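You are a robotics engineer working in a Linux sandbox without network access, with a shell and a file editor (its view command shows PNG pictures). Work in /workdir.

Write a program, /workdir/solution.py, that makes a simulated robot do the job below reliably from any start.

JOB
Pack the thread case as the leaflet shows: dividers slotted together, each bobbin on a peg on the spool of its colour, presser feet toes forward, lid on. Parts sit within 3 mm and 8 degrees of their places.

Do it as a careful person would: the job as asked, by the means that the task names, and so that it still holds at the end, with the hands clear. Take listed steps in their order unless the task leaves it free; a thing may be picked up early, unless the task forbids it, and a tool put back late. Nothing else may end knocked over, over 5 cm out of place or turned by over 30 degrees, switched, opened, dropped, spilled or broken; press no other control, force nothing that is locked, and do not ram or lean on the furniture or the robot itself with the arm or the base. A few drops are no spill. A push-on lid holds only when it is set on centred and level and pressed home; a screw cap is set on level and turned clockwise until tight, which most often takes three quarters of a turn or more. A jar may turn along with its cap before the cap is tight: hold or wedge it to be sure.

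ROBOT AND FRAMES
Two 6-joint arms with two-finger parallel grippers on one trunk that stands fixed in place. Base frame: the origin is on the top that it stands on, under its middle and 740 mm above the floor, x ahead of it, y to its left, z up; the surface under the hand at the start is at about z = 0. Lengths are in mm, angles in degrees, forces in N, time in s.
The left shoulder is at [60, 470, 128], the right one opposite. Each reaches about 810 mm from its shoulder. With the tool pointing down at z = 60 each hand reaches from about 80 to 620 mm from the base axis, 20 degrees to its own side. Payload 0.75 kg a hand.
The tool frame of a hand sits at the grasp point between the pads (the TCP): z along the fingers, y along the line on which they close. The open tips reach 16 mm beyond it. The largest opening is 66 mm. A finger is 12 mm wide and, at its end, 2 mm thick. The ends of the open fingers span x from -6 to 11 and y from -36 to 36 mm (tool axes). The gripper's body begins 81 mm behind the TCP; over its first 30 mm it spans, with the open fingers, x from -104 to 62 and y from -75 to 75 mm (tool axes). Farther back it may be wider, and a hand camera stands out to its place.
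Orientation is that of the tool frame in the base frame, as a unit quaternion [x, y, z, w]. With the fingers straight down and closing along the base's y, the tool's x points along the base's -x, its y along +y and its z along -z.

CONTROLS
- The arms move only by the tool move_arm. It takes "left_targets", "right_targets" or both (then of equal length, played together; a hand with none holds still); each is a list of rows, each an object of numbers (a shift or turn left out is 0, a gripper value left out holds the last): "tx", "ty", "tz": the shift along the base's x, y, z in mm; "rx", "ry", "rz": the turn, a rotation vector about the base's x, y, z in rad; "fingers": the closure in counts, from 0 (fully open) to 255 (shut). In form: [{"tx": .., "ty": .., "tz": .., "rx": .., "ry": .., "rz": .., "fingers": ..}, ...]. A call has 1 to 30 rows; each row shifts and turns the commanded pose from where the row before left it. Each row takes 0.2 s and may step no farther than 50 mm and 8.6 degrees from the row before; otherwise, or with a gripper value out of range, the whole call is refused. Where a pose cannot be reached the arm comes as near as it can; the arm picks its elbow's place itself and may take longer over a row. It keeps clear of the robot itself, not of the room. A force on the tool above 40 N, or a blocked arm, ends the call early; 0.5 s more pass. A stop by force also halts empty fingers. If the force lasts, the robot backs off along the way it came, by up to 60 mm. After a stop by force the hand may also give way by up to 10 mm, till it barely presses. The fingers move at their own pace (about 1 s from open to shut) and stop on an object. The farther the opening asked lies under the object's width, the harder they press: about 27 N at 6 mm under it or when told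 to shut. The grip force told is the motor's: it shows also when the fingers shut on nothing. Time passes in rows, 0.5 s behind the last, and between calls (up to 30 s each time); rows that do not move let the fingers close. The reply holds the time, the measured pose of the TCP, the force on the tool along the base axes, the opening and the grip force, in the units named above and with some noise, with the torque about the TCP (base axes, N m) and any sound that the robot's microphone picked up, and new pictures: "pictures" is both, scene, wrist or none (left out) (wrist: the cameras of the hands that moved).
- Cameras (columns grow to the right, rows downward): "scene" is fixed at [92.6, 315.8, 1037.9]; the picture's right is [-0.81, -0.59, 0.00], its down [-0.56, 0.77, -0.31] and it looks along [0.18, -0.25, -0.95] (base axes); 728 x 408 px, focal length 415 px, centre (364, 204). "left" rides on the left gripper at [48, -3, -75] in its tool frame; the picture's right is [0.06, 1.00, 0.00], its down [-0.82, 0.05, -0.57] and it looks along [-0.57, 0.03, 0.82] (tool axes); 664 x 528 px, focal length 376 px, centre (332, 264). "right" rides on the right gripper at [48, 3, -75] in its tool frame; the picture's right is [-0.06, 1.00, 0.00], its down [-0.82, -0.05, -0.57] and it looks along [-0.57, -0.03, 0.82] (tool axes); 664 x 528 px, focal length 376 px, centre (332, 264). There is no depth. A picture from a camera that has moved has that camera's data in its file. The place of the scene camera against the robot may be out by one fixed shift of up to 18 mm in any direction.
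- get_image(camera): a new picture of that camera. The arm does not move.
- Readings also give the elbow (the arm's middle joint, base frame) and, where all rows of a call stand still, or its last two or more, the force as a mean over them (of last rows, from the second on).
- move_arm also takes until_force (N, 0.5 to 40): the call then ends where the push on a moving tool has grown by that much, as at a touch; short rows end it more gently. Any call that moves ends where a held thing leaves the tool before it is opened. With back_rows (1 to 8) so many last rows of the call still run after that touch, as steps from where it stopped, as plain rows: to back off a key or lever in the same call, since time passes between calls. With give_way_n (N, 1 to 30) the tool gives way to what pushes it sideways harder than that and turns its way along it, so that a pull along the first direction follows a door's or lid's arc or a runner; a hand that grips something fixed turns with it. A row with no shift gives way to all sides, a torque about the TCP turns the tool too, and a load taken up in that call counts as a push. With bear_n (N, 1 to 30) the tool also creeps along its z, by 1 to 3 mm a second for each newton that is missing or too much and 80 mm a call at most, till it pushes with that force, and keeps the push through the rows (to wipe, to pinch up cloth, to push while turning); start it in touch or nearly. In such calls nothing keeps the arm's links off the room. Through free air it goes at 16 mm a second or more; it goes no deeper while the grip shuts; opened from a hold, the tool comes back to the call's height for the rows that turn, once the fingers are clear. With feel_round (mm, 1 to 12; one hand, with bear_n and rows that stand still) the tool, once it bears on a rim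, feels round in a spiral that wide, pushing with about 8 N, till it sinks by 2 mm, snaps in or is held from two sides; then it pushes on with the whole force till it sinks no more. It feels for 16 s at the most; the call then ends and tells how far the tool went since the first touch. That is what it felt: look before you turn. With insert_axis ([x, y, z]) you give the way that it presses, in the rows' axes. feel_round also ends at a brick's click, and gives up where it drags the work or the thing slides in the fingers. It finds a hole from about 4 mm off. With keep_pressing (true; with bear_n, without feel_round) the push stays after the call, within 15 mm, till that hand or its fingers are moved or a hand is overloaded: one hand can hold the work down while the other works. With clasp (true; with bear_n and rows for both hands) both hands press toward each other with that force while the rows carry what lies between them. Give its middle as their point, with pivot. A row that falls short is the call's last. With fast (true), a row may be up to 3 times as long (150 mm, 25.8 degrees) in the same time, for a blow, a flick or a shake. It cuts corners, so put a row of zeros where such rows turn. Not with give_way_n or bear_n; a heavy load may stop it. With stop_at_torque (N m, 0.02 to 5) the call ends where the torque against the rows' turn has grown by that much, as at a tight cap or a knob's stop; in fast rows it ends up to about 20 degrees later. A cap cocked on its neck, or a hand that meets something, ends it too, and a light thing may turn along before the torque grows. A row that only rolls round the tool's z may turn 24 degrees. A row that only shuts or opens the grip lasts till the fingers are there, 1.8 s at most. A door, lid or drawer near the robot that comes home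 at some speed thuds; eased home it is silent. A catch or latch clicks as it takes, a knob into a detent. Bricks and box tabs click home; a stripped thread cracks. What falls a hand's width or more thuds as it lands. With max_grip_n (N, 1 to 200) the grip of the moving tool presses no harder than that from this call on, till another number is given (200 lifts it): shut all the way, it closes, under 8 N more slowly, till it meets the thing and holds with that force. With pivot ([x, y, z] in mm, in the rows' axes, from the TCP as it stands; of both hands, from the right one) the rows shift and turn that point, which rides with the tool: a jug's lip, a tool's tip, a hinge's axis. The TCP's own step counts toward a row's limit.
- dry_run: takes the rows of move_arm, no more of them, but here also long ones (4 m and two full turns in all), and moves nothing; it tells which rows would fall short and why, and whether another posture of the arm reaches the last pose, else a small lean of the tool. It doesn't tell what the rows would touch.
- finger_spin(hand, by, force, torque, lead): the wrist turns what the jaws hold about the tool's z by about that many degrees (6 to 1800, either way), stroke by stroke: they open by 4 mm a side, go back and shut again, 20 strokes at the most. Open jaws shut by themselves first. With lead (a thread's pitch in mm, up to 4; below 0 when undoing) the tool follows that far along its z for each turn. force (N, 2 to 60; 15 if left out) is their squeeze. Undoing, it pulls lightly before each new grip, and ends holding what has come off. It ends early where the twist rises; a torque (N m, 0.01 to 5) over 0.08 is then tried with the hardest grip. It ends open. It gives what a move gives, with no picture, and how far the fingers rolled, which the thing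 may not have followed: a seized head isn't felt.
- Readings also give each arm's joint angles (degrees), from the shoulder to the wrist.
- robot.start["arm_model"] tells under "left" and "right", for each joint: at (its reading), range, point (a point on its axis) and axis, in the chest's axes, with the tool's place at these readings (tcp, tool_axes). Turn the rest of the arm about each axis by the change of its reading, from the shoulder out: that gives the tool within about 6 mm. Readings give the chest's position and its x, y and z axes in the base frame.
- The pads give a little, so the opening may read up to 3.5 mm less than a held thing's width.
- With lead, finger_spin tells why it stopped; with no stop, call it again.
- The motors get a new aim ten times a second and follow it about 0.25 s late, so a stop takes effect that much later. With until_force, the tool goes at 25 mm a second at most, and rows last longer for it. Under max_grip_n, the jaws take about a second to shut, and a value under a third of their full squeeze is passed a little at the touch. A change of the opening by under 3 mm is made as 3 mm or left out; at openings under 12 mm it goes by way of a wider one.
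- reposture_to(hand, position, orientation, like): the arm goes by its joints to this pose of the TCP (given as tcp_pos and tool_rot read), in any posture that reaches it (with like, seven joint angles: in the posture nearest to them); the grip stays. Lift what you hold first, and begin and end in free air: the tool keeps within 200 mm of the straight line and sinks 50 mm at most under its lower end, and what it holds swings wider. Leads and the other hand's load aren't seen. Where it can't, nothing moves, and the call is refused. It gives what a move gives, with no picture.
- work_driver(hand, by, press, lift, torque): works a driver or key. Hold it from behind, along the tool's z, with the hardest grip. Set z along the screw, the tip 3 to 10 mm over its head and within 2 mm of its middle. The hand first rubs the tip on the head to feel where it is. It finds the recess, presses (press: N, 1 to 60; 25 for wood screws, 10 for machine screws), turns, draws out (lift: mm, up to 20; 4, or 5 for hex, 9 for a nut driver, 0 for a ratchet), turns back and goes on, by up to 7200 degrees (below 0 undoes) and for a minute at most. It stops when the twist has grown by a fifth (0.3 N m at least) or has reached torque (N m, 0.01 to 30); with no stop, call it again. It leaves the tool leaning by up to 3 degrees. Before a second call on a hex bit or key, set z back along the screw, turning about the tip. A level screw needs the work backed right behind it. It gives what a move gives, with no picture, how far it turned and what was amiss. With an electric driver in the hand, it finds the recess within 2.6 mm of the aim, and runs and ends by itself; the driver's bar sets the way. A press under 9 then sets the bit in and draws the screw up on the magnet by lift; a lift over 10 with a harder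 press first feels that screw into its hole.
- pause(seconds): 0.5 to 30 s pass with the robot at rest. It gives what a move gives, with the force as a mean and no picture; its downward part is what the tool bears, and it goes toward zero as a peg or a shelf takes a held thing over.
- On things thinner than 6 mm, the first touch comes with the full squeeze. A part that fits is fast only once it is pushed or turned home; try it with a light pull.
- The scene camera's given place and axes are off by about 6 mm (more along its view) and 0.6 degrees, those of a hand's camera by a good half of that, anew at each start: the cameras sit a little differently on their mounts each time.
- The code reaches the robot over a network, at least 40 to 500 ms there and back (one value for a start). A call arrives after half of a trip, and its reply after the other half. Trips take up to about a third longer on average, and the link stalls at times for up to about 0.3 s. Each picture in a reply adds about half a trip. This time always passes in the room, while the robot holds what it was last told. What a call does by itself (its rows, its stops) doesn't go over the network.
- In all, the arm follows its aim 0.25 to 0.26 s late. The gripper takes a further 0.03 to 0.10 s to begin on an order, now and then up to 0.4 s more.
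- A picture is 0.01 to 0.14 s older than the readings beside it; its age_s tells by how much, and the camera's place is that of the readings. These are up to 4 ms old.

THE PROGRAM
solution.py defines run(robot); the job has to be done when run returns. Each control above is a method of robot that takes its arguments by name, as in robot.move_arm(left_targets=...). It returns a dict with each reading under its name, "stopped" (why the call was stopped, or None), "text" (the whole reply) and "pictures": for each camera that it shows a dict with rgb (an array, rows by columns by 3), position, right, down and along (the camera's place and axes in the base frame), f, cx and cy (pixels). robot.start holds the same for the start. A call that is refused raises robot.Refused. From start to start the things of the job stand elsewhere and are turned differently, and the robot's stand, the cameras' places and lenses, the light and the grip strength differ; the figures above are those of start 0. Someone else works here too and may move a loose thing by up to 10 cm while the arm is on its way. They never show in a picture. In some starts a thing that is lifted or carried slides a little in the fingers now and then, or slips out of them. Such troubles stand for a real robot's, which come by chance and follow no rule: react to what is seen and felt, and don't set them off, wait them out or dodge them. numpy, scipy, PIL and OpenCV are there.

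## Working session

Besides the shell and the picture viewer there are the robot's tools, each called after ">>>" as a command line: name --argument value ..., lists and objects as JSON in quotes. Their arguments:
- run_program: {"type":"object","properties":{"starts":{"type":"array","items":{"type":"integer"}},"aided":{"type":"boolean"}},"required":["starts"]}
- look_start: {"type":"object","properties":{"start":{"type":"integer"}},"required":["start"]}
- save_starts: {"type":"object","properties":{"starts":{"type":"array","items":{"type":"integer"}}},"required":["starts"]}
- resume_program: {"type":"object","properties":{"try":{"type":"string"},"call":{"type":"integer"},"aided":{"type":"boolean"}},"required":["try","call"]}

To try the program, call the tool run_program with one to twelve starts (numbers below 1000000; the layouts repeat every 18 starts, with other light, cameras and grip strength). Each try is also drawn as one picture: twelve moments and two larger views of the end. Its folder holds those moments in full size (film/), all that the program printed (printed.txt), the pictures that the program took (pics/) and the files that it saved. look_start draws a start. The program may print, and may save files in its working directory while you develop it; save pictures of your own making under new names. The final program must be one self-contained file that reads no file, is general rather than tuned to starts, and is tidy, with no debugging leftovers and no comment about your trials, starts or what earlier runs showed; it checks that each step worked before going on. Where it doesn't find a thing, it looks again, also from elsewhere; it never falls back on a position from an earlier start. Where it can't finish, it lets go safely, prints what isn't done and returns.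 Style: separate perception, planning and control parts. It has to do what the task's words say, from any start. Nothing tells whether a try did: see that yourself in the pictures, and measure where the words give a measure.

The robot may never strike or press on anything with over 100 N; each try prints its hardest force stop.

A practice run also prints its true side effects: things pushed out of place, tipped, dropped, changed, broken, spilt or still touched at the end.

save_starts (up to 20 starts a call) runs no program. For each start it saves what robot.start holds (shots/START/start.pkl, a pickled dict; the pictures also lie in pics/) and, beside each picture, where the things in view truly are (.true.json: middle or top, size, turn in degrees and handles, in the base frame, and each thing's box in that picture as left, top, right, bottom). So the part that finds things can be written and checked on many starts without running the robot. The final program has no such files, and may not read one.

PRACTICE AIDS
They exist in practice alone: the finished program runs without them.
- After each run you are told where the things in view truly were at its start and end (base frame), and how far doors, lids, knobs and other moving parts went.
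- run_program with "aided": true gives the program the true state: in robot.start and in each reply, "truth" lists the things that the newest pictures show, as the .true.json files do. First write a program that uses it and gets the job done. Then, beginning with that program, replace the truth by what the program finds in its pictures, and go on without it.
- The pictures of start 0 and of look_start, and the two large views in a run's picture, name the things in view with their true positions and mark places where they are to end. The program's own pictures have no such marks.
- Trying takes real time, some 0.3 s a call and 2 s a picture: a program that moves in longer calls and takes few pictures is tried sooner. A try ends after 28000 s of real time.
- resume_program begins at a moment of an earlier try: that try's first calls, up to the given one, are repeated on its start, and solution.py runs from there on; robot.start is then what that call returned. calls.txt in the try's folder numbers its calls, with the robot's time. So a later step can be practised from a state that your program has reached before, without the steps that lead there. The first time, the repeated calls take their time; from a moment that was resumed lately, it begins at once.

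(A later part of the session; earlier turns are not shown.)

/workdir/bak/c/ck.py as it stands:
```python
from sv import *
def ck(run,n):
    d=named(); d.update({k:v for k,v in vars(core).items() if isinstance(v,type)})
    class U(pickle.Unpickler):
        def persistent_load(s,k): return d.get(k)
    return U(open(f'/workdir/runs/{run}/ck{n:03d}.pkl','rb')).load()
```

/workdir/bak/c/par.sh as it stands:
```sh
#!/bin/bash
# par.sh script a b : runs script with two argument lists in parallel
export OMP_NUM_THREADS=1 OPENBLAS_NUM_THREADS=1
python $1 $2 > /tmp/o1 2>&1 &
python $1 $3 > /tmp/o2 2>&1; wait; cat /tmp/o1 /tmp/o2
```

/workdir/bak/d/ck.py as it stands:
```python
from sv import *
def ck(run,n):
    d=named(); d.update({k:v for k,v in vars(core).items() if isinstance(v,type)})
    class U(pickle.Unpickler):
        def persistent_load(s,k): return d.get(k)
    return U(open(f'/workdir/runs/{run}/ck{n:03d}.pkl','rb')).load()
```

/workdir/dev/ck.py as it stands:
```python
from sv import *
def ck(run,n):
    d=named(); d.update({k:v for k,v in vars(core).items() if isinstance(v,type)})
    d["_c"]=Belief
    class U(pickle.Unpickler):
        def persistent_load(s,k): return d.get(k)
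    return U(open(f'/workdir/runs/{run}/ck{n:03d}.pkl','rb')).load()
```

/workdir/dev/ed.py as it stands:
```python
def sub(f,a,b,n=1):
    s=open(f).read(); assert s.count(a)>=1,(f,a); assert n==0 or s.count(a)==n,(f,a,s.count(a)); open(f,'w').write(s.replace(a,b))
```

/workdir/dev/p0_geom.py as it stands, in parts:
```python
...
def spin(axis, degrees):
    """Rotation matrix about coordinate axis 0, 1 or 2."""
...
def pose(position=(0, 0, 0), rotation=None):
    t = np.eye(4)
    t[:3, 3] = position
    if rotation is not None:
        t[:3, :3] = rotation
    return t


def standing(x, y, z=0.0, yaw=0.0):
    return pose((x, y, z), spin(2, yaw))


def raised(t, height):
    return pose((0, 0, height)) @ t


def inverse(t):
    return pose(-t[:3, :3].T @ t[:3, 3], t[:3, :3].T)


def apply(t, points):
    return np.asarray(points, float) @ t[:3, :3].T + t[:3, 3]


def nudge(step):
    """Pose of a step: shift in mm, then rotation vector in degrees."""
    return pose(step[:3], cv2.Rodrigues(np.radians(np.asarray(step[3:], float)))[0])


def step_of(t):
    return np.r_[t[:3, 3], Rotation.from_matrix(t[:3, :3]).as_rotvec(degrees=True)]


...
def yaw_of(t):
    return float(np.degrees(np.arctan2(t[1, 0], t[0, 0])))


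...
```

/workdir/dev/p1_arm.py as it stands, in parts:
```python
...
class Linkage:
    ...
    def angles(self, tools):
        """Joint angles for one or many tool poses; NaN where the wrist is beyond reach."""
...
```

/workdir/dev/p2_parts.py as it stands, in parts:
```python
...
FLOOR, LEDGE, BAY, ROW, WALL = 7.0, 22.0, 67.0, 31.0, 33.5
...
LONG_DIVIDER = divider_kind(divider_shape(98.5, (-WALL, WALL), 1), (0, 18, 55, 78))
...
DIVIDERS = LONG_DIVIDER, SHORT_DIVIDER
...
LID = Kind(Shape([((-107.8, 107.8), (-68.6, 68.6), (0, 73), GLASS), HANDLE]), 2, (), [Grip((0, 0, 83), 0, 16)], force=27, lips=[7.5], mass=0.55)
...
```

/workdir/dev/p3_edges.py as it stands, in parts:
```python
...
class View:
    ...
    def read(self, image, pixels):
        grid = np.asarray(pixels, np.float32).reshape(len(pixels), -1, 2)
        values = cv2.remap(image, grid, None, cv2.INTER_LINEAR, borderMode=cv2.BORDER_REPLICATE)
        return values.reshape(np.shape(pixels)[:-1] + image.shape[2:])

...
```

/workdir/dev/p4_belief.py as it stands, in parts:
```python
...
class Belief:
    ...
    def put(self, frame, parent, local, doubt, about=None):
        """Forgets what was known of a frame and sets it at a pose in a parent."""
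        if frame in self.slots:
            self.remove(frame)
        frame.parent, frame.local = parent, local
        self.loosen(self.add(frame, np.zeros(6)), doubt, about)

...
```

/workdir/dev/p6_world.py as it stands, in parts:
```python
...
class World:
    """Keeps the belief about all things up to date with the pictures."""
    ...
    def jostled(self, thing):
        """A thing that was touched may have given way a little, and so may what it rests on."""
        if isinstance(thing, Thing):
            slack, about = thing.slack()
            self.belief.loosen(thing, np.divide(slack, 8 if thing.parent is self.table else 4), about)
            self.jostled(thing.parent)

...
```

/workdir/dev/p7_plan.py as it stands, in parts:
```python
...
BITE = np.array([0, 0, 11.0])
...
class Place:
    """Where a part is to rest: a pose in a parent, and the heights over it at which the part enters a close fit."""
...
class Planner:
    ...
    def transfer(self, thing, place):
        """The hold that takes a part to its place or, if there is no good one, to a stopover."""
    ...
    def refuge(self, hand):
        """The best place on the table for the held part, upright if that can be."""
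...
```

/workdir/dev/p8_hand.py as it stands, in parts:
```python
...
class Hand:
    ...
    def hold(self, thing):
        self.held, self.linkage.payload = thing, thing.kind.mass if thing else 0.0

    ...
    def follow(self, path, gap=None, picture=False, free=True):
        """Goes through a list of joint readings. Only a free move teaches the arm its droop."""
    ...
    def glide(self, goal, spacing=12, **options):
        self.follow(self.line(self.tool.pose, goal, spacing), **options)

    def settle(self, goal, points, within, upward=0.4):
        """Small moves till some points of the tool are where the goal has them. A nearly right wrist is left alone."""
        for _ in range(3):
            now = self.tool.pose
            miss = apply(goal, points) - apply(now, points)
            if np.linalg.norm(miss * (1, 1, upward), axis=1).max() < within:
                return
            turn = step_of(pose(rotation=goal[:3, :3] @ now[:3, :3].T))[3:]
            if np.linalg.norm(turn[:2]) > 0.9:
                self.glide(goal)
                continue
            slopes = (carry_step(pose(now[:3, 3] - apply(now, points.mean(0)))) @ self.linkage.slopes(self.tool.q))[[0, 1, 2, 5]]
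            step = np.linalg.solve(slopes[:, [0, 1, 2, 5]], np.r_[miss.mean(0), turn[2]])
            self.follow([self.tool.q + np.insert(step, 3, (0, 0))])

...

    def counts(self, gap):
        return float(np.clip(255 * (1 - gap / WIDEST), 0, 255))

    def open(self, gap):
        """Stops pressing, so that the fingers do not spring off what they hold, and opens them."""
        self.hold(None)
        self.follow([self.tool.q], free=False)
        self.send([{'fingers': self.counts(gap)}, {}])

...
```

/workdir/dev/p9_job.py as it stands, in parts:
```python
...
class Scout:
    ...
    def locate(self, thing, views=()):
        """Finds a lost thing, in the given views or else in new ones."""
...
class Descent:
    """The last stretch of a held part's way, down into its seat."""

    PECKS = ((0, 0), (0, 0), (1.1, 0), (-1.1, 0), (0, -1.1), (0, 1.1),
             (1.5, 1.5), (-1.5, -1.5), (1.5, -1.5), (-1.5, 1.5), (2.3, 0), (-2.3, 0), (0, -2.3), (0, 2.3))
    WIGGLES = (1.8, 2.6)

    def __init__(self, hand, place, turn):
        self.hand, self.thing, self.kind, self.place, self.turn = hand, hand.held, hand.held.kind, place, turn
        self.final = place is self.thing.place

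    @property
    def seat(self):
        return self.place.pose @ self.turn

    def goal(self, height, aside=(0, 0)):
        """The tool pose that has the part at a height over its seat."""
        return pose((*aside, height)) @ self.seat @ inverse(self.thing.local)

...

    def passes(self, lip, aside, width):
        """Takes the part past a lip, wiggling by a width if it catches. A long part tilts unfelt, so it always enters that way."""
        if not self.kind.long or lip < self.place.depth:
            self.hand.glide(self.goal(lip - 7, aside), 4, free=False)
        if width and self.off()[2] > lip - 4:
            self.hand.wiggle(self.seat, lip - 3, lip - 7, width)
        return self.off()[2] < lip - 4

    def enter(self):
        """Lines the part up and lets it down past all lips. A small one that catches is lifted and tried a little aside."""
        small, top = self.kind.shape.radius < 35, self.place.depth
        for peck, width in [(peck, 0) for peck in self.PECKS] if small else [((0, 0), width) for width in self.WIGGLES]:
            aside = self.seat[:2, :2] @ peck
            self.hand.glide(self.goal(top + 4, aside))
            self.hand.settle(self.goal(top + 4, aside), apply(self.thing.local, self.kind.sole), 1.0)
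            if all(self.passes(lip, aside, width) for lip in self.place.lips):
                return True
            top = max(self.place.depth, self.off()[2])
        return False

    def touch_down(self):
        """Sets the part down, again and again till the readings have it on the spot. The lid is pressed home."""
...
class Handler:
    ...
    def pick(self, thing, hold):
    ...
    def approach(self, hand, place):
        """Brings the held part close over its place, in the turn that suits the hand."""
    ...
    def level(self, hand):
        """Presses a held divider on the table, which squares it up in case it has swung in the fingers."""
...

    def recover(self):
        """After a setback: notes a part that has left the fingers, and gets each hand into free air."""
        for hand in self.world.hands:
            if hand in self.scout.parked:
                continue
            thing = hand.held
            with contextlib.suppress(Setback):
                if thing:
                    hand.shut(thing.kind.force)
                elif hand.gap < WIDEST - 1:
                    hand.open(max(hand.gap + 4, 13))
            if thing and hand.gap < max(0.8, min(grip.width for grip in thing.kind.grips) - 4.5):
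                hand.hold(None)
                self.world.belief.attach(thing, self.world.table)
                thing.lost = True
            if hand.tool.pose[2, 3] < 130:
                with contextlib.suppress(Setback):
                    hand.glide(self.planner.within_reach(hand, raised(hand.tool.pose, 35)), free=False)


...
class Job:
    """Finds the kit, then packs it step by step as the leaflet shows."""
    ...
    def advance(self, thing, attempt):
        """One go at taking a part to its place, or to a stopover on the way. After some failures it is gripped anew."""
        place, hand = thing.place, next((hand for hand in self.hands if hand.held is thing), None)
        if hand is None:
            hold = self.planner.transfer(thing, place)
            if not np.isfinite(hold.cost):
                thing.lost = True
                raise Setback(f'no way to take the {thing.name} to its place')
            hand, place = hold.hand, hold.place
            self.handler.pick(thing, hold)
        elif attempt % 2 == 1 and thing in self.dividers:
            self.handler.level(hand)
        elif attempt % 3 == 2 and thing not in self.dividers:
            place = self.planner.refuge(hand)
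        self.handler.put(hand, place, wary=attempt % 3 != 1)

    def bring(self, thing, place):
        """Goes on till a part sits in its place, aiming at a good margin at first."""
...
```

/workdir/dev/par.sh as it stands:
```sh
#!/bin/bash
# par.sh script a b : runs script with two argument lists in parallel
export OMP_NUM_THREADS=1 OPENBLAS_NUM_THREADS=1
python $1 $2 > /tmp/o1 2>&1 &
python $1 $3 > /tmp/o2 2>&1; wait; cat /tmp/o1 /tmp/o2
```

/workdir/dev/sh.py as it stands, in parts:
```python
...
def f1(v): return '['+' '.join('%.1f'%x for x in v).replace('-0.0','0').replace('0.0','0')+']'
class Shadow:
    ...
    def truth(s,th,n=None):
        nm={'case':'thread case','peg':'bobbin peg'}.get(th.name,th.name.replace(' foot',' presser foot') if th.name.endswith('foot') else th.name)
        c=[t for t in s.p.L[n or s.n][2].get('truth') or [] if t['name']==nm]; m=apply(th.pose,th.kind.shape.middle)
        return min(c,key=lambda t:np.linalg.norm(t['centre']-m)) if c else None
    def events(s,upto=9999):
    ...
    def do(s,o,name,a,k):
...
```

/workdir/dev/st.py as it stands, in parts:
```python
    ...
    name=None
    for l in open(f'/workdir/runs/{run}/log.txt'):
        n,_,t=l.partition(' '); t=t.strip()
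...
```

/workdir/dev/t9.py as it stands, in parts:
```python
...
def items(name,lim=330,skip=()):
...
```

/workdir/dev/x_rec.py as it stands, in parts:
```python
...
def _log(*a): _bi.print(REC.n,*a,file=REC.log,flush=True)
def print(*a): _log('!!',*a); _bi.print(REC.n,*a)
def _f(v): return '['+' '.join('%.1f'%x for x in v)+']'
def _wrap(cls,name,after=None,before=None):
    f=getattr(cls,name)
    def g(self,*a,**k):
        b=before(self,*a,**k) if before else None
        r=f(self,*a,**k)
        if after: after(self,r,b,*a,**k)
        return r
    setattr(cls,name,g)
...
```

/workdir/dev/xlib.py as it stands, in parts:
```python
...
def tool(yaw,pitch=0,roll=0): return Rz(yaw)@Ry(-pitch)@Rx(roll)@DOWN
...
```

View /workdir/v/a.png

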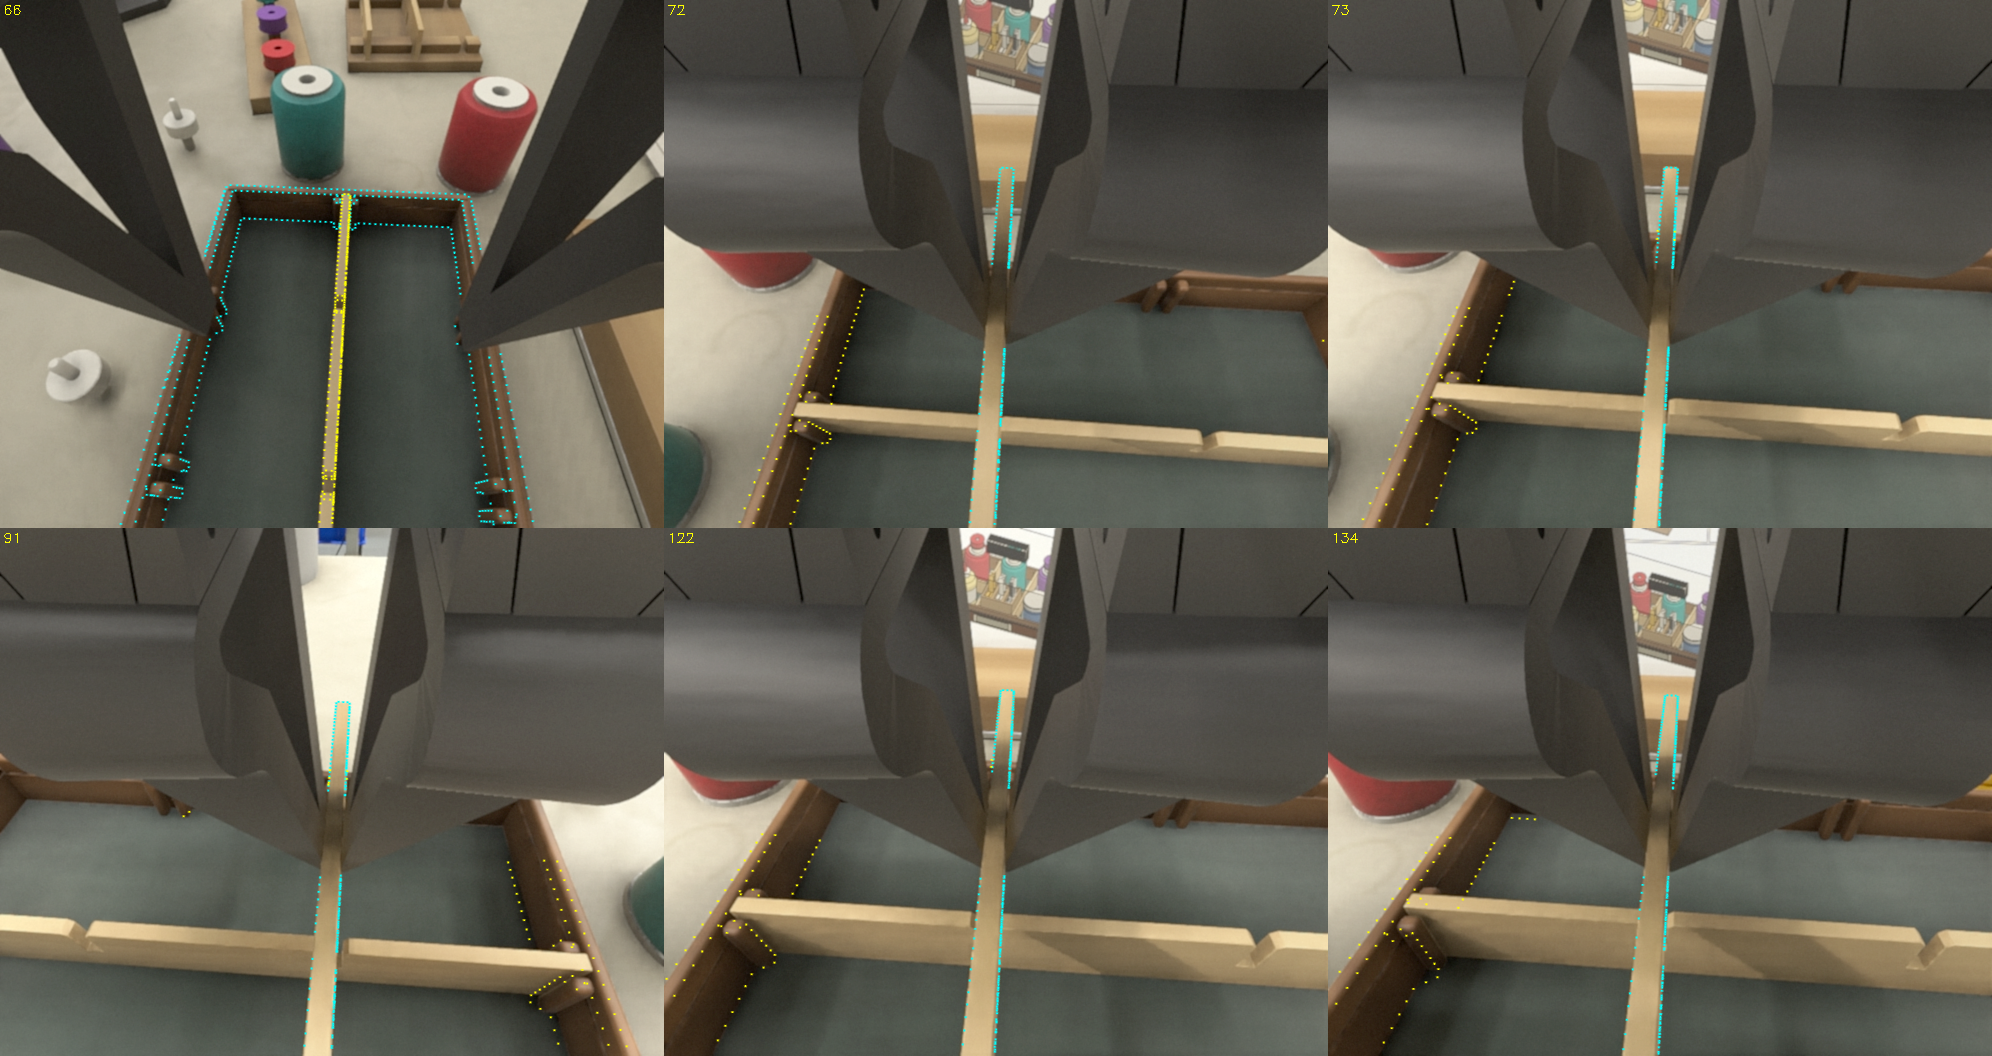

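```bash
cd /workdir/dev && cat > t.py <<'E'
from sh import *
import sys
run=sys.argv[1]; upto=int(sys.argv[2])
S=Shadow(run); J=S.J; W=S.W
print([ (k,v) for k,v in S.p.L[72][2]['truth'][2].items()])
for h in J.hands: print(h.side,'err',f1(h.tool.errors[:6]),f1(h.tool.errors[6:12]*10),f1(h.tool.errors[18:]),'cam',f1(h.camera.local[:3,3]))
for o,name,a,k in S.events(upto):
    r=S.do(o,name,a,k)
    if name in('watch_both','measure'):
        h=next((h for h in J.hands if h.held),None)
        if not h or h.held.kind not in DIVIDERS: continue
        th=h.held; t=S.truth(th); c=S.truth(J.case)
        e=inverse(J.case.pose)@th.pose
        s=''
        if t and c:
            a_=np.radians(c['yaw']); R=np.array([[np.cos(a_),np.sin(a_),0],[-np.sin(a_),np.cos(a_),0],[0,0,1]]); p=R@(np.array(t['centre'])-(*c['centre'][:2],0))
            s='true %s tilt %s top %s yaw %s'%(f1(p),t['tilt'],t['foot_top_z'],(t['yaw']-c['yaw'])%180)
        elif t: s='true z %s tilt %s %s'%(t['centre'][2],t['tilt'],t['foot_top_z'])
        print(S.n,th.name[:5],'est',f1(apply(e,(0,0,12))),'pitch %.1f roll %.1f yaw %.1f'%(np.degrees(e[2,0]),np.degrees(e[2,1]),yaw_of(e)%180),s,'| bite',f1(apply(inverse(th.local),BITE)),'toolpitch %.1f'%np.degrees(h.tool.pose[2,0]))
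E
python t.py 024_start108 230
```

```text
[('name', 'short divider'), ('centre', [350.0, 76.0, 70.0]), ('size', [119.0, 4.0, 24.0]), ('yaw', 179.0), ('tilt', 0), ('foot_top_z', [58.0, 82.0])]
left err [-0.2 -0.3 -0.2 0.3 -1.3 4.2] [0 0 -0.1 1.4 0.8 0] [2.9 0 0.1] cam [43.7 -3.2 -74.7]
right err [0.4 0.2 -0.5 -0.4 -1.9 -0.8] [0 0.1 -0.1 -1.5 -3.2 0] [4.5 0 0.7] cam [45.5 5.8 -69.9]
29 long  est [3.6 -6.3 69.6] pitch -0.4 roll 0.6 yaw 179.6 true [5.2 -5.8 67.0] tilt 1 top [54.0, 80.0] yaw 0.0 | bite [-0.1 0.1 14.0] toolpitch -0.0
30 long  est [-0.3 -0.1 48.4] pitch -0.4 roll 0.1 yaw 179.9 true [1.0 0 46.0] tilt 1 top [32.0, 59.0] yaw 0.0 | bite [-0.2 0.1 14.2] toolpitch -0.1
48 long  est [-235.5 -287.8 60] pitch 4.1 roll 0.1 yaw 151.3 true [-233.0 -286.1 59.0] tilt 7 top [35.0, 83.0] yaw 150.0 | bite [-0.4 0.1 13.2] toolpitch -0.4
49 long  est [-231.2 -290 19.3] pitch 0.2 roll -0.1 yaw 151.6 true [-229.0 -288.0 19.0] tilt 3 top [2.0, 36.0] yaw 151.0 | bite [-0.4 0.1 13.1] toolpitch 3.6
52 long  est [-229.9 -289.3 12.0] pitch -1.4 roll -0.0 yaw 151.7 true [-227.0 -288.0 12.0] tilt 0 top [0.0, 24.0] yaw 151.0 | bite [0.9 0 8.1] toolpitch 3.0
55 long  est [5.7 -0.9 65.5] pitch -0.5 roll -0.2 yaw 179.7 true [6.0 0.1 63.0] tilt 1 top [50.0, 76.0] yaw 179.0 | bite [0.9 0 8.1] toolpitch 1.7
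56 long  est [0.4 -0.9 50.8] pitch -0.3 roll 0.1 yaw 180.0 true [0 0 49.0] tilt 1 top [35.0, 62.0] yaw 179.0 | bite [0.9 0 8.1] toolpitch 1.4
72 short est [-34.3 1.7 69.4] pitch 1.6 roll -0.4 yaw 90.2 true [-34.0 0.8 70] tilt 0 top [58.0, 82.0] yaw 91.0 | bite [-15.3 0 12.9] toolpitch -0.0
73 short est [-35.7 0.7 51.7] pitch 0.7 roll -0.1 yaw 90.2 true [-35.0 -0.2 51.0] tilt 1 top [38.0, 64.0] yaw 90.0 | bite [-15.1 0 12.5] toolpitch -1.6
84 short est [7.9 -224.7 57.1] pitch 1.8 roll -0.2 yaw 61.3 true [10.9 -224.8 59.0] tilt 1 top [46.0, 71.0] yaw 62.0 | bite [-15.2 0 12.5] toolpitch -2.2
85 short est [7.4 -223.1 22.4] pitch 0.8 roll 0.2 yaw 61.4 true [10.8 -223.8 23.0] tilt 2 top [10.0, 37.0] yaw 62.0 | bite [-15.2 0 12.2] toolpitch -3.9
88 short est [9.1 -222.2 12.6] pitch -0.4 roll 0.5 yaw 61.5 true [11.8 -222.7 12.0] tilt 1 top [0.0, 24.0] yaw 62.0 | bite [-15.0 -0.1 9.6] toolpitch -4.9
90 short est [-32.0 -3.2 71.5] pitch 0.9 roll 0.1 yaw 90.1 true [-31.9 -2.1 67.0] tilt 0 top [55.0, 79.0] yaw 90.0 | bite [-14.8 -0.1 9.2] toolpitch -4.6
91 short est [-33.0 -4.4 52.1] pitch -0.0 roll 0.2 yaw 90.1 true [-32.9 -3.2 47.0] tilt 2 top [34.0, 61.0] yaw 90.0 | bite [-14.7 -0.1 9.0] toolpitch -6.1
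101 short est [-33.6 -2.2 74.1] pitch 3.3 roll -0.1 yaw 90.1 true [-32.0 -1.6 67.0] tilt 1 top [54.0, 79.0] yaw 89.0 | bite [-14.8 -0.1 8.5] toolpitch -6.7
102 short est [-32.1 -2.9 54.7] pitch 1.0 roll -0.3 yaw 90.1 true [-31.0 -2.5 48.0] tilt 3 top [32.0, 63.0] yaw 89.0 | bite [-14.7 -0.1 8.4] toolpitch -9.2
115 short est [-237.5 -198.5 55.9] pitch -0.0 roll 0.5 yaw 91.1 true [-236.6 -197.2 51.0] tilt 5 top [34.0, 68.0] yaw 90.0 | bite [-15.0 -0.1 10.3] toolpitch -10.6
116 short est [-237.4 -199.8 19.9] pitch -0.2 roll 0.2 yaw 91.6 true [-237.6 -198.2 16.0] tilt 4 top [0.0, 32.0] yaw 91.0 | bite [-15.3 0 10.8] toolpitch -9.8
119 short est [-236.2 -200.1 13.4] pitch 1.5 roll -0.5 yaw 91.7 true [-235.6 -199.1 12.0] tilt 0 top [0.0, 24.0] yaw 91.0 | bite [-15.4 0.2 5.0] toolpitch -9.3
121 short est [-28.7 -4.2 65.1] pitch 2.6 roll -0.2 yaw 89.7 true [-28.9 -4.5 62.0] tilt 1 top [50.0, 75.0] yaw 89.0 | bite [-15.3 0.2 4.6] toolpitch -9.6
122 short est [-31.8 0 50.8] pitch 1.6 roll -0.5 yaw 90.3 true [-32.0 -0.6 48.0] tilt 2 top [34.0, 62.0] yaw 90.0 | bite [-15.3 0.2 4.4] toolpitch -11.1
133 short est [-35.1 1.6 69.6] pitch 4.8 roll -1.0 yaw 89.9 true [-35.9 -2.3 67.0] tilt 1 top [54.0, 80.0] yaw 90.0 | bite [-15.4 0.2 3.7] toolpitch -12.1
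134 short est [-33.9 0 52.7] pitch 0.6 roll -0.4 yaw 90.1 true [-34.9 -3.2 49.0] tilt 3 top [35.0, 64.0] yaw 90.0 | bite [-15.4 0.2 3.6] toolpitch -16.0
146 short est [4.3 -226.4 59.0] pitch 3.2 roll -0.4 yaw 61.0 true [2.9 -226.0 59.0] tilt 2 top [45.0, 73.0] yaw 60.0 | bite [-15.5 0.2 4.6] toolpitch -15.7
147 short est [3.8 -222.6 19.8] pitch 0.3 roll -0.2 yaw 61.5 true [3.9 -222.0 22.0] tilt 2 top [9.0, 35.0] yaw 61.0 | bite [-15.5 0.1 4.9] toolpitch -18.3
150 short est [6.0 -221.9 12.0] pitch -2.3 roll 0.4 yaw 61.1 true [5.9 -220.9 13.0] tilt 2 top [1.0, 26.0] yaw 60.0 | bite [-15.5 0.2 3.8] toolpitch -18.7
152 short est [-34.6 0.1 65.7] pitch 0.7 roll 0.4 yaw 90.2 true [-35.0 0.4 62.0] tilt 1 top [50.0, 75.0] yaw 90.0 | bite [-15.4 0 3.6] toolpitch -16.2
153 short est [-34.7 -3.0 49.2] pitch -0.4 roll 0.0 yaw 90.4 true [-32.0 -0.6 46.0] tilt 2 top [32.0, 60.0] yaw 90.0 | bite [-15.4 -0.1 3.6] toolpitch -17.3
166 short est [-32.8 3.2 65.1] pitch -1.7 roll -0.0 yaw 90.2 true [-32.1 4.4 63.0] tilt 3 top [48.0, 78.0] yaw 90.0 | bite [-15.6 0 5.0] toolpitch -17.5
167 short est [-33.3 0.2 50.8] pitch -0.0 roll -0.2 yaw 90.0 true [-33.0 1.4 49.0] tilt 1 top [36.0, 62.0] yaw 89.0 | bite [-15.5 0 5.0] toolpitch -15.7
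175 short est [3.7 -221.3 57.2] pitch 1.2 roll -0.1 yaw 61.6 true [4.7 -222.0 58.0] tilt 1 top [45.0, 71.0] yaw 62.0 | bite [-15.6 0 5.5] toolpitch -15.0
176 short est [5.3 -219.1 23.2] pitch 0.9 roll 0.2 yaw 61.9 true [4.7 -221.0 22.0] tilt 1 top [9.0, 35.0] yaw 62.0 | bite [-15.5 0 5.5] toolpitch -15.6
179 short est [8.2 -219.1 13.4] pitch -0.6 roll 0.6 yaw 61.6 true [7.7 -220.9 13.0] tilt 1 top [0.0, 25.0] yaw 62.0 | bite [-15.5 0 5.9] toolpitch -16.6
181 short est [-36.0 0.1 68.4] pitch 0.9 roll 0.4 yaw 90.5 true [-35.0 -1.2 65.0] tilt 0 top [53.0, 78.0] yaw 91.0 | bite [-15.4 -0.1 5.6] toolpitch -15.2
182 short est [-33.0 -1.4 49.0] pitch 0.2 roll 0.2 yaw 90.0 true [-31.9 -2.1 47.0] tilt 1 top [34.0, 59.0] yaw 90.0 | bite [-15.3 0 5.4] toolpitch -16.2
193 short est [-35.7 -0.7 67.6] pitch -1.6 roll -0.2 yaw 90.4 true [-36.0 -0.6 65.0] tilt 5 top [47.0, 82.0] yaw 89.0 | bite [-15.2 0 4.4] toolpitch -16.6
194 short est [-33.6 -2.2 50.7] pitch 0.2 roll -0.4 yaw 90.0 true [-34.0 -1.6 47.0] tilt 3 top [32.0, 63.0] yaw 89.0 | bite [-15.2 0 4.1] toolpitch -15.1
203 short est [3.1 -223.0 57.6] pitch -0.8 roll -0.2 yaw 61.8 true [4.8 -223.0 56.0] tilt 2 top [42.0, 70.0] yaw 62.0 | bite [-15.3 0 4.9] toolpitch -15.0
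204 short est [5.4 -222.5 23.7] pitch 0.1 roll 0.0 yaw 61.7 true [5.8 -222.9 21.0] tilt 2 top [8.0, 35.0] yaw 62.0 | bite [-15.4 0 5.0] toolpitch -14.2
207 short est [7.4 -222.4 13.7] pitch 0.5 roll 0.3 yaw 61.6 true [7.8 -222.9 12.0] tilt 1 top [0.0, 24.0] yaw 62.0 | bite [-15.5 0 5.6] toolpitch -14.2
209 short est [-35.1 3.6 67.9] pitch 1.0 roll 0.2 yaw 90.2 true [-33.1 2.8 65.0] tilt 0 top [53.0, 77.0] yaw 90.0 | bite [-15.4 -0.1 5.4] toolpitch -13.4
210 short est [-33.9 0.9 50.6] pitch 0.4 roll -0.2 yaw 90.3 true [-32.0 -0.1 47.0] tilt 1 top [35.0, 60.0] yaw 90.0 | bite [-15.4 -0.1 5.4] toolpitch -14.1
221 short est [-235.0 -197.4 60.2] pitch 1.2 roll -0.2 yaw 91.8 true [-235.3 -196.3 58.0] tilt 1 top [45.0, 71.0] yaw 92.0 | bite [-15.5 0.1 5.4] toolpitch -14.9
222 short est [-235.5 -202.2 23.1] pitch -0.6 roll -0.1 yaw 92.0 true [-236.1 -201.4 21.0] tilt 1 top [9.0, 34.0] yaw 92.0 | bite [-15.5 0.2 5.5] toolpitch -16.5
```

```bash
cd /workdir/dev && cat > t.py <<'E'
from sh import *
import sys,glob,re
mode=int(sys.argv[1])
def take_up(self, hand, thing, grasp):
    bite = pose(BITE)
    off = step_of(inverse(hand.tool.pose @ bite) @ thing.pose @ grasp @ bite) * (1, 0, 1, 0, 1, 0)
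    local = bite @ nudge(off) @ inverse(grasp @ bite)
    self.belief.put(thing, hand.tool, local, [(0.6, 0.3, 0.6, 0.8, 1.2, 0.8),(0.6, 0.3, 0.3, 0.8, 0.2, 0.8)][mode], inverse(local) @ bite)
    hand.hold(thing); thing.handled = True; thing.fresh=2
World.take_up=take_up
R_=[]
for r in sorted(glob.glob('/workdir/runs/02[234]_start*')):
    run=r.split('/')[-1]; log=open(r+'/log.txt').read(); m=re.search(r'(\d+) BRING red spool',log); upto=int(m.group(1)) if m else 80
    fails=[int(x) for x in re.findall(r'(\d+) !! the \w+ divider does not go home',log)]
    S=Shadow(run); J=S.J; out=[]
    for o,name,a,k in S.events(upto):
        S.do(o,name,a,k)
        if name=='watch_both':
            h=next((h for h in J.hands if h.held),None); th=h.held; t=S.truth(th); c=S.truth(J.case); th.fresh-=1
            if th.fresh<0 or not(t and c): continue
            e=inverse(J.case.pose)@th.pose
            a_=np.radians(c['yaw']); R=np.array([[np.cos(a_),np.sin(a_),0],[-np.sin(a_),np.cos(a_),0],[0,0,1]]); p=R@(np.array(t['centre'])-(*c['centre'][:2],0))
            d=(p-apply(e,(0,0,12)))@(inverse(J.case.pose)@h.tool.pose)[:3,:3]; tilt=np.degrees((np.ptp(t['foot_top_z'])-24)/t['size'][0])
            R_.append((*d,tilt,abs(np.degrees(e[2,0])),th.kind is LONG_DIVIDER))
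            if th.fresh==0: out.append('%s%s %s t%.1f/%.1f'%(th.name[0],'!'*any(0<f-S.n<17 for f in fails),f1(np.mean(R_[-2:],0)[:3]),tilt,np.degrees(e[2,0])))
    if mode==1: print(run[-3:],*out,sep=' | ')
R_=np.array(R_)
for l in (1,0):
    x=R_[R_[:,5]==l]; print(mode,'long' if l else 'short',len(x),'mean',x[:,:3].mean(0),'sd',x[:,:3].std(0),'tilt err rms %.2f med %.2f'%(np.sqrt(np.mean((x[:,3]-x[:,4])**2)),np.median(abs(x[:,3]-x[:,4]))))
E
./par.sh t.py 0 1
```

```text
0 long 70 mean [ 0.31 -0.08  1.16] sd [1.03 0.55 1.06] tilt err rms 0.35 med 0.23
0 short 112 mean [0.29 0.11 0.69] sd [0.77 0.86 0.91] tilt err rms 1.08 med 0.37
t73 | l [1.0 0.2 0.6] t0.0/-0.3 | s [0.9 1.3 2.6] t6.7/-0.6 | s [0.5 -0.5 0.4] t1.0/0.4
t74 | l [0.2 0.5 1.6] t0.0/-0.1 | s [-0.3 0.1 0.2] t0.0/-0.2 | s [0.4 0.1 0.8] t0.0/0.1
t75 | l! [-0.1 -0.6 0.6] t0.3/-0.2 | l! [1.7 0.3 0.1] t0.3/-0.3 | l [-0.3 -0.8 0.4] t0.3/0.0 | s [1.5 -0.5 0.4] t0.5/0.4 | s [-0.6 0.5 0.6] t0.0/-0.0
t76 | l [1.9 -0.2 0.7] t0.0/-0.2 | s [0.3 0.6 0.9] t0.5/-0.1 | s [-0.3 -0.6 0.4] t0.0/-0.5
t80 | l [0.9 0.3 1.2] t0.3/0.1 | s [-1.0 -0.3 1.7] t0.0/0.1 | s [0.6 -1.1 0.7] t0.0/0.3
t83 | l [2.0 -0.3 1.7] t0.3/-0.0 | s! [0.9 1.0 0] t0.5/-0.0 | s [1.6 0.2 -0.6] t0.0/-0.0 | s [-1.0 0.4 0.3] t0.5/0.5
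t84 | l [-1.8 0.2 3.0] t0.3/0.5 | s [-0.5 -1.3 0.6] t1.0/-0.6 | s [-0.7 2.4 3.7] t1.9/1.6 | s [-1.0 -0.2 0.6] t0.5/0.2
t86 | l [-1.1 -0.8 2.5] t0.6/0.3 | s [0.6 0.2 0.7] t1.4/-1.1 | s [0.9 0.1 1.0] t1.4/-1.2
t88 | l [-0.1 0.4 0.7] t0.3/-0.5 | s [-0.7 0.1 2.4] t2.4/1.4 | s [0.6 -0.2 -0.2] t0.0/-0.0
100 | l [1.8 -0.6 0.2] t0.0/-0.1 | s [0.8 0.4 -0.1] t0.5/-0.3 | s [-0.1 -0.3 -0.1] t0.5/-0.7
103 | l [2.4 0.1 -0.7] t0.3/-0.2 | s [-0.8 -0.3 0.6] t1.4/0.7 | s [-0.8 0.4 1.1] t2.4/-2.5
105 | l [0.6 -0.1 -1.1] t0.0/-0.0 | s [0.9 0 0.2] t1.9/1.9 | s [-0.2 0.3 0.2] t1.4/1.5
t93 | l! [-0.1 -0.3 0.4] t0.9/-0.9 | l [1.3 0.5 0] t0.6/-0.2 | s [1.3 -0.1 0.2] t0.0/0.2 | s [-0.4 0.2 0.4] t0.0/0.1
t95 | l [-0.4 -0.2 0.9] t0.6/0.3 | s [1.0 -0.1 0.3] t1.4/-1.2 | s [0.4 0.1 -0.1] t0.0/-0.5
t96 | l! [-0.8 0.9 1.6] t0.6/0.2 | l [1.8 -1.1 -0.3] t0.6/-0.1 | s [-0.5 0.6 0.5] t0.5/-0.9 | s [-0.2 0.3 -0.1] t0.5/-0.8
t97 | l [-0.5 0 1.7] t0.3/-0.5 | s [0.7 -0.1 0.2] t1.0/1.0 | s [0.4 -0.4 1.0] t0.5/0.4
t98 | l [0.7 0.3 0.3] t0.3/-0.2 | s [-0.5 -0.4 0.5] t0.0/-0.3 | s [0.4 -0.2 -0.5] t0.5/0.4
t99 | l [-0.3 -0.4 1.2] t0.6/-0.6 | s [0 0.2 0.5] t0.0/0.2 | s [-0.7 0.7 2.0] t1.0/0.8
107 | l [0.1 -0.4 0.7] t0.9/0.4 | s [0.5 0.5 0.4] t0.0/-0.0 | s [1.5 0 0] t0.5/0.5
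108 | l! [-1.4 0.3 3.4] t0.9/0.4 | l [0.7 -0.9 3.0] t0.9/1.2 | s! [0.3 -0.3 -0.8] t1.0/-1.4
109 | l [0 0.3 0.7] t0.0/-0.4 | s [1.4 0.1 -0.1] t1.0/0.3 | s [0.8 -0.3 0.1] t1.4/0.7
110 | l! [0.5 0.5 1.6] t0.3/-0.0 | l! [1.5 -0.4 0.3] t0.6/0.3 | l [-0.4 0.2 0.7] t0.6/-0.2 | s [0 0.5 0.1] t0.5/0.0 | s [0.5 -0.3 0.2] t0.0/0.2
112 | l [0.9 0.4 3.5] t0.6/-0.8 | s [1.1 -0.6 -0.2] t0.5/-0.2 | s [0.8 1.0 0.1] t0.0/0.0
116 | l [1.5 0.3 1.0] t0.6/0.1 | s [0.1 0 -0.3] t0.5/0.2 | s [0.3 -1.0 0.9] t0.5/-0.3
119 | l! [1.2 0.2 2.4] t0.0/3.1 | l [1.8 0.1 -0.7] t0.3/-0.3 | s [0.3 0.7 0.4] t1.0/0.5 | s [-0.8 -1.1 0.5] t0.0/0.0
120 | l [0.4 -0.2 2.1] t0.3/0.8 | s [0.7 -0.8 0.1] t0.0/0.2 | s [0.5 4.2 1.4] t0.5/0.1 | s [-0.3 0.5 1.6] t0.0/-0.0
122 | l [-0.5 -1.0 1.4] t0.0/-0.3 | s [0.5 0.1 0.4] t0.0/0.2 | s [1.1 0 -0.1] t0.5/-0.6
1 long 70 mean [ 0.49 -0.07  1.07] sd [1.05 0.55 1.15] tilt err rms 0.60 med 0.23
1 short 112 mean [0.24 0.12 0.51] sd [0.74 0.85 0.85] tilt err rms 1.02 med 0.22
```

```bash
cd /workdir/dev && cat build.py ed.py && grep -h "left the tool\|SOUND" ../runs/02[0234]_start*/log.txt | grep -v '!!' | cut -c1-110 | sed 's/^[0-9]* //' | sort | uniq -c | sort -rn | head -30; grep -n "wiggle\|level" sim.py x_rec.py mc.py p[0-9]_*.py
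```

```text
# usage: build.py [tail ...]  -> writes ../solution.py (parts + optional dev tails)
import glob,sys
src=''.join(open(f).read() for f in sorted(glob.glob('/workdir/dev/p[0-9]_*.py')))
for t in sys.argv[1:2]: src+='\n\n'+open(f'/workdir/dev/{t}.py').read()
only=dict(a.split('=') for a in sys.argv if '=' in a); sys.argv=[a for a in sys.argv if '=' not in a]
if only: src+='_ONLY=%r\n'%only
if len(sys.argv)>2: src+='_RESUME=%r\n'%('/workdir/runs/%s/ck%03d.pkl'%(sys.argv[2],int(sys.argv[3])))
compile(src,'solution.py','exec')
open('/workdir/solution.py','w').write(src); print(len(src.splitlines()),'lines')
def sub(f,a,b,n=1):
    s=open(f).read(); assert s.count(a)>=1,(f,a); assert n==0 or s.count(a)==n,(f,a,s.count(a)); open(f,'w').write(s.replace(a,b))
      3 STOPPED stopped in row 5 (left hand): the held thing left the tool; the commanded pose is now the measured 
      2 STOPPED stopped in row 5 (right hand): the held thing left the tool; the commanded pose is now the measure
      1 STOPPED stopped in row 12 (left hand): the held thing left the tool; the commanded pose is now the measure
x_rec.py:58:_wrap(Hand,'wiggle',lambda h,r,b,seat,top,bottom,w:_log('   wiggle miss',_f((h.held.pose-raised(seat,bottom))[:3,3]),'F',_f(REC.last[h.side+'_ft_force'])))
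x_rec.py:141:_wrap(Handler,'level',lambda H,r,b,h:_log('LEVEL',_f(step_of(inverse(b)@h.held.local))),lambda H,h:h.held.local)
p6_world.py:37:    def level(self):
p6_world.py:47:            return (3, 3, 2, 1.5, 1.5, 1.5), self.level()
p6_world.py:49:        return np.array([6, 6, 0.2, 0.2, 0.2, turn]) / tightness, self.level()
p6_world.py:148:        self.belief.put(thing, parent, local, (mm, mm, *resting, degrees), thing.level())
p7_plan.py:259:        levels = [0] * int(near) + list(self.TRAVEL_HEIGHT + np.array([0, 25, 60, 110, 170]))
p7_plan.py:260:        for detour, level in itertools.product((0, 100, 200, 400), levels):
p7_plan.py:261:            ends = [self.within_reach(hand, raised(t, level - low)) if low < level else t for t, low in zip((start, goal), lowest)]
p7_plan.py:262:            corners = [hand.tool.angles(ends[0]) if lowest[0] < level else hand.tool.q, hand.tool.angles(ends[1])]
p7_plan.py:269:                    return (hand.line(start, ends[0], 40) if lowest[0] < level else []) + corners[1:] + \
p7_plan.py:270:                        (hand.line(ends[1], goal, 30) if lowest[1] < level else [])
p8_hand.py:127:    def wiggle(self, seat, top, bottom, width):
p9_job.py:146:            self.hand.wiggle(self.seat, lip - 3, lip - 7, width)
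p9_job.py:297:    def level(self, hand):
p9_job.py:426:            self.handler.level(hand)
```

```bash
cd /workdir/dev && cat > t.py <<'E'
from ed import sub
import re
s=open('p8_hand.py').read(); a=s.index('    def wiggle('); b=s.index('    def counts('); open('p8_hand.py','w').write(s[:a]+s[b:])
f='p9_job.py'
sub(f,'''    WIGGLES = (1.8, 2.6)
''','''    WIGGLES = (1.8, 2.6)
    # Row, shift toward the first end, heights of the two ends over the rim, and how widely each of them sways.
    TUCK = np.array([(0, -1.8, 3, 12, 0, 0), (3, -1.8, 1.7, 10.7, 1.5, 1.5), (20, -1.8, -6, 3, 1.5, 1.5),
                     (30, 2.5, -6, 3, 0.7, 1.5), (53, 2.5, -7, -7, 0.3, 1.8), (57, 0, -7, -7, 0, 0)])
''')
sub(f,'''    def passes(self, lip, aside, width):
        """Takes the part past a lip, wiggling by a width if it catches. A long part tilts unfelt, so it always enters that way."""
        if not self.kind.long or lip < self.place.depth:
            self.hand.glide(self.goal(lip - 7, aside), 4, free=False)
        if width and self.off()[2] > lip - 4:
            self.hand.wiggle(self.seat, lip - 3, lip - 7, width)
        return self.off()[2] < lip - 4
''','''    def line_up(self, tool):
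        self.hand.glide(tool)
        self.hand.settle(tool, apply(self.thing.local, self.kind.sole), 1.0)

    def tools_for(self, poses):
        return self.seat @ np.array(poses) @ inverse(self.thing.local)

    def wiggle(self, lip, width):
        """Lowers the part past a lip, rubbing it to and fro so that it finds its way in."""
        beat, fade = 2 * np.pi * np.arange(1, 29), np.minimum(np.arange(27, -1, -1) / 4, 1)
        length = width * (1.8 if self.kind.long else 1)
        x, y, yaw = fade * [length * np.sin(beat / 25), width * np.sin(beat / 6), 0.4 * np.sin(beat / 10)]
        self.hand.trace(self.tools_for([standing(*step) for step in zip(x, y, np.linspace(lip - 3, lip - 7, 28), yaw)]))

    def tuck(self, end=None):
        """Dips one end of a divider into its slot and slides it up to the wall, which leaves room to lower the other end."""
        end, rows = end or -np.sign(self.thing.local[0, 0]), np.arange(self.TUCK[-1, 0] + 1)
        course = np.transpose([np.interp(rows, self.TUCK[:, 0], column) for column in self.TUCK.T[1:]])
        course[:, 3:] *= np.sin(2 * np.pi * rows / 7)[:, None]
        slope = np.degrees(end / (2 * self.kind.sole[1, 0]))
        tools = self.tools_for([pose((end * shift, (y1 + y2) / 2, self.place.depth + (z1 + z2) / 2),
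                                     spin(2, slope * (y1 - y2)) @ spin(1, slope * (z2 - z1))) for shift, z1, z2, y1, y2 in course])
        self.line_up(tools[0])
        self.hand.trace(tools[1:])
        return self.off()[2] < self.place.depth - 4 and self.passes(self.place.lips[1], (0, 0), self.WIGGLES[0])

    def passes(self, lip, aside, width):
        """Takes the part past a lip, wiggling by a width if it catches. The lid tilts unfelt, so it always enters that way."""
        if self.kind is not LID:
            self.hand.glide(self.goal(lip - 7, aside), 4, free=False)
        if width and self.off()[2] > lip - 4:
            self.wiggle(lip, width)
        return self.off()[2] < lip - 4
''')
sub(f,'''        small, top = self.kind.shape.radius < 35, self.place.depth
''','''        if self.kind in DIVIDERS and self.final:
            return self.tuck()
        small, top = self.kind.shape.radius < 35, self.place.depth
''')
sub(f,'''            self.hand.glide(self.goal(top + 4, aside))
            self.hand.settle(self.goal(top + 4, aside), apply(self.thing.local, self.kind.sole), 1.0)
''','''            self.line_up(self.goal(top + 4, aside))
''')
s=open(f).read(); a=s.index('    def level(self, hand)'); b=s.index('    def recover('); open(f,'w').write(s[:a]+s[b:])
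sub(f,'''        elif attempt % 2 == 1 and thing in self.dividers:
            self.handler.level(hand)
        elif attempt % 3 == 2 and thing not in self.dividers:
''','''        elif attempt % 3 == 2 or thing in self.dividers:
''')
sub('p8_hand.py','''    def settle(self''','''    def trace(self, tools):
        """Goes through tool poses at which the held part may touch."""
        self.follow([self.tool.angles(tool) for tool in tools], free=False)

    def settle(self''')
s=open('x_rec.py').read()
s=re.sub(r"_wrap\(Hand,'wiggle'.*\n","_wrap(Hand,'trace',lambda h,r,b,T:_log('   wiggle miss',_f((h.tool.pose-T[-1])[:3,3]),'F',_f(REC.last[h.side+'_ft_force'])))\n",s)
s=re.sub(r"_wrap\(Handler,'level'.*\n","",s); open('x_rec.py','w').write(s)
E
python t.py && cat > x_tuck_tail.py <<'E'
_BIAS=[np.eye(4)]
Descent.seat=property(lambda D:D.place.pose@(_BIAS[0] if D.final else np.eye(4))@D.turn)
def _old(D):
    D.line_up(D.goal(D.place.depth+4)); D.wiggle(D.place.depth,1.8)
    return D.off()[2]<D.place.depth-4 and D.passes(D.place.lips[1],(0,0),1.8)
def _pack(J):
    rng=np.random.default_rng(int(_re.findall(r'\d+',_os.getcwd())[-1])); H=J.handler
    for th,spot,N in ((J.dividers[0],standing(0,0,FLOOR),15),(J.dividers[1],standing(-WALL,0,FLOOR,90),12)):
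        pl=th.place=Place(J.case,spot,th.kind.lips,30)
        for i in range(N):
            try:
                hand=next((h for h in J.hands if h.held),None)
                if hand is None:
                    for t in (J.case,th):
                        if t.lost: J.scout.locate(t)
                    hold=J.planner.transfer(th,pl); hand=hold.hand; H.pick(th,hold)
                D=H.approach(hand,pl); e=rng.uniform(-1,1,3)*(1.3,1.0,0.3); _BIAS[0]=standing(e[0],e[1],0,e[2]); mode=i%3; vis=-np.sign(th.local[0,0])
                ok=_old(D) if mode==2 else D.tuck(vis*(1,-1)[mode])
                z=D.off()[2]; ok=ok and D.touch_down(); _BIAS[0]=np.eye(4)
                _log('TRIAL',th.name[:4],mode,int(bool(ok)),_f(e),'z %.1f %.1f'%(z,D.off()[2]))
                J.world.jostled(th); J.world.jostled(J.case); J.world.jostled(J.case)
                hand.glide(raised(hand.tool.pose,pl.depth+8-D.off()[2]),free=False)
                if not ok or i%4==3 or i==N-1: H.put(hand,J.planner.refuge(hand)); _log('REGRIP')
            except Setback as e:
                _BIAS[0]=np.eye(4); print(e); H.recover()
        if th.kind is LONG_DIVIDER: J.bring(th,pl)
Job.pack=_pack; Job.wind_up=lambda J:None
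E
cat x_rec.py x_tuck_tail.py > x_tuck.py; python build.py x_tuck; grep -n "solution" sim.py | head -5; time python sim.py 0:1; grep "TRIAL\|!!\|REGRIP" ../runs/sim_0_1/log.txt | head -50
```

```text
2606 lines
1:# sim.py LAYOUT[:seed[:flags]],...   offline run of ../solution.py (dev build). flags: d drops, s slides, m moved things, r random layout, q quick survey
3:S={'__name__':'sol'}; exec(compile(open('/workdir/solution.py').read(),'sol','exec'),S); globals().update({k:v for k,v in S.items() if k[0]!='_' and k!='print'})
0:1 BAD 18 ['red spool', 'teal spool'] 351c 108s 
35 TRIAL long 0 1 [0.0 0.9 -0.2] z 4.4 -1.2
45 TRIAL long 1 1 [1.2 -0.4 -0.0] z 4.5 -1.1
54 TRIAL long 2 1 [0.9 -0.2 0.0] z 4.7 -1.4
62 TRIAL long 0 1 [-1.2 0.5 0.0] z 5.4 -1.1
71 REGRIP
83 TRIAL long 1 1 [-0.4 0.6 -0.1] z 3.6 -1.1
90 TRIAL long 2 1 [-0.1 -0.7 -0.1] z 4.3 -1.2
98 TRIAL long 0 1 [-0.8 -0.5 0.2] z 4.8 -1.2
107 TRIAL long 1 1 [-0.6 -0.0 0.3] z 4.7 -1.0
116 REGRIP
129 TRIAL long 2 1 [1.2 0.4 0.0] z 3.9 -1.2
138 TRIAL long 0 1 [-0.6 -0.7 0.3] z 5.6 -1.2
146 TRIAL long 1 1 [0.0 -0.8 0.1] z 3.7 -1.2
153 TRIAL long 2 1 [0.7 0.2 0.3] z 5.5 -1.2
162 REGRIP
174 TRIAL long 0 1 [-1.2 0.1 -0.0] z 4.8 -1.3
182 TRIAL long 1 1 [-1.1 0.3 0.2] z 4.9 -1.2
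189 TRIAL long 2 1 [0.2 -0.5 0.2] z 4.8 -1.4
199 REGRIP
228 TRIAL shor 0 1 [0.0 0.0 0.2] z 5.4 -0.6
236 TRIAL shor 1 1 [-0.9 0.6 0.1] z 4.4 -0.5
245 TRIAL shor 2 1 [0.7 -0.6 0.2] z 4.6 -0.5
253 TRIAL shor 0 1 [-0.8 -0.8 0.2] z 5.2 -0.6
262 REGRIP
274 TRIAL shor 1 1 [0.9 0.8 -0.0] z 5.0 -0.1
282 TRIAL shor 2 1 [-0.6 -1.0 0.1] z 4.3 -0.3
290 TRIAL shor 0 1 [0.6 0.7 -0.1] z 4.2 -0.0
298 TRIAL shor 1 1 [-0.7 0.3 0.2] z 5.5 -0.3
307 REGRIP
318 TRIAL shor 2 1 [1.2 -0.7 -0.0] z 4.4 -0.4
326 TRIAL shor 0 1 [1.0 -0.2 0.1] z 4.7 -0.4
334 TRIAL shor 1 1 [-1.2 0.3 0.3] z 4.8 -0.3
341 TRIAL shor 2 1 [0.8 0.8 0.1] z 3.8 -0.4
350 REGRIP
350 !! pics 109 cpu 143 real 108 MB 230
real	1m49.401s
user	2m22.057s
sys	0m0.535s
```

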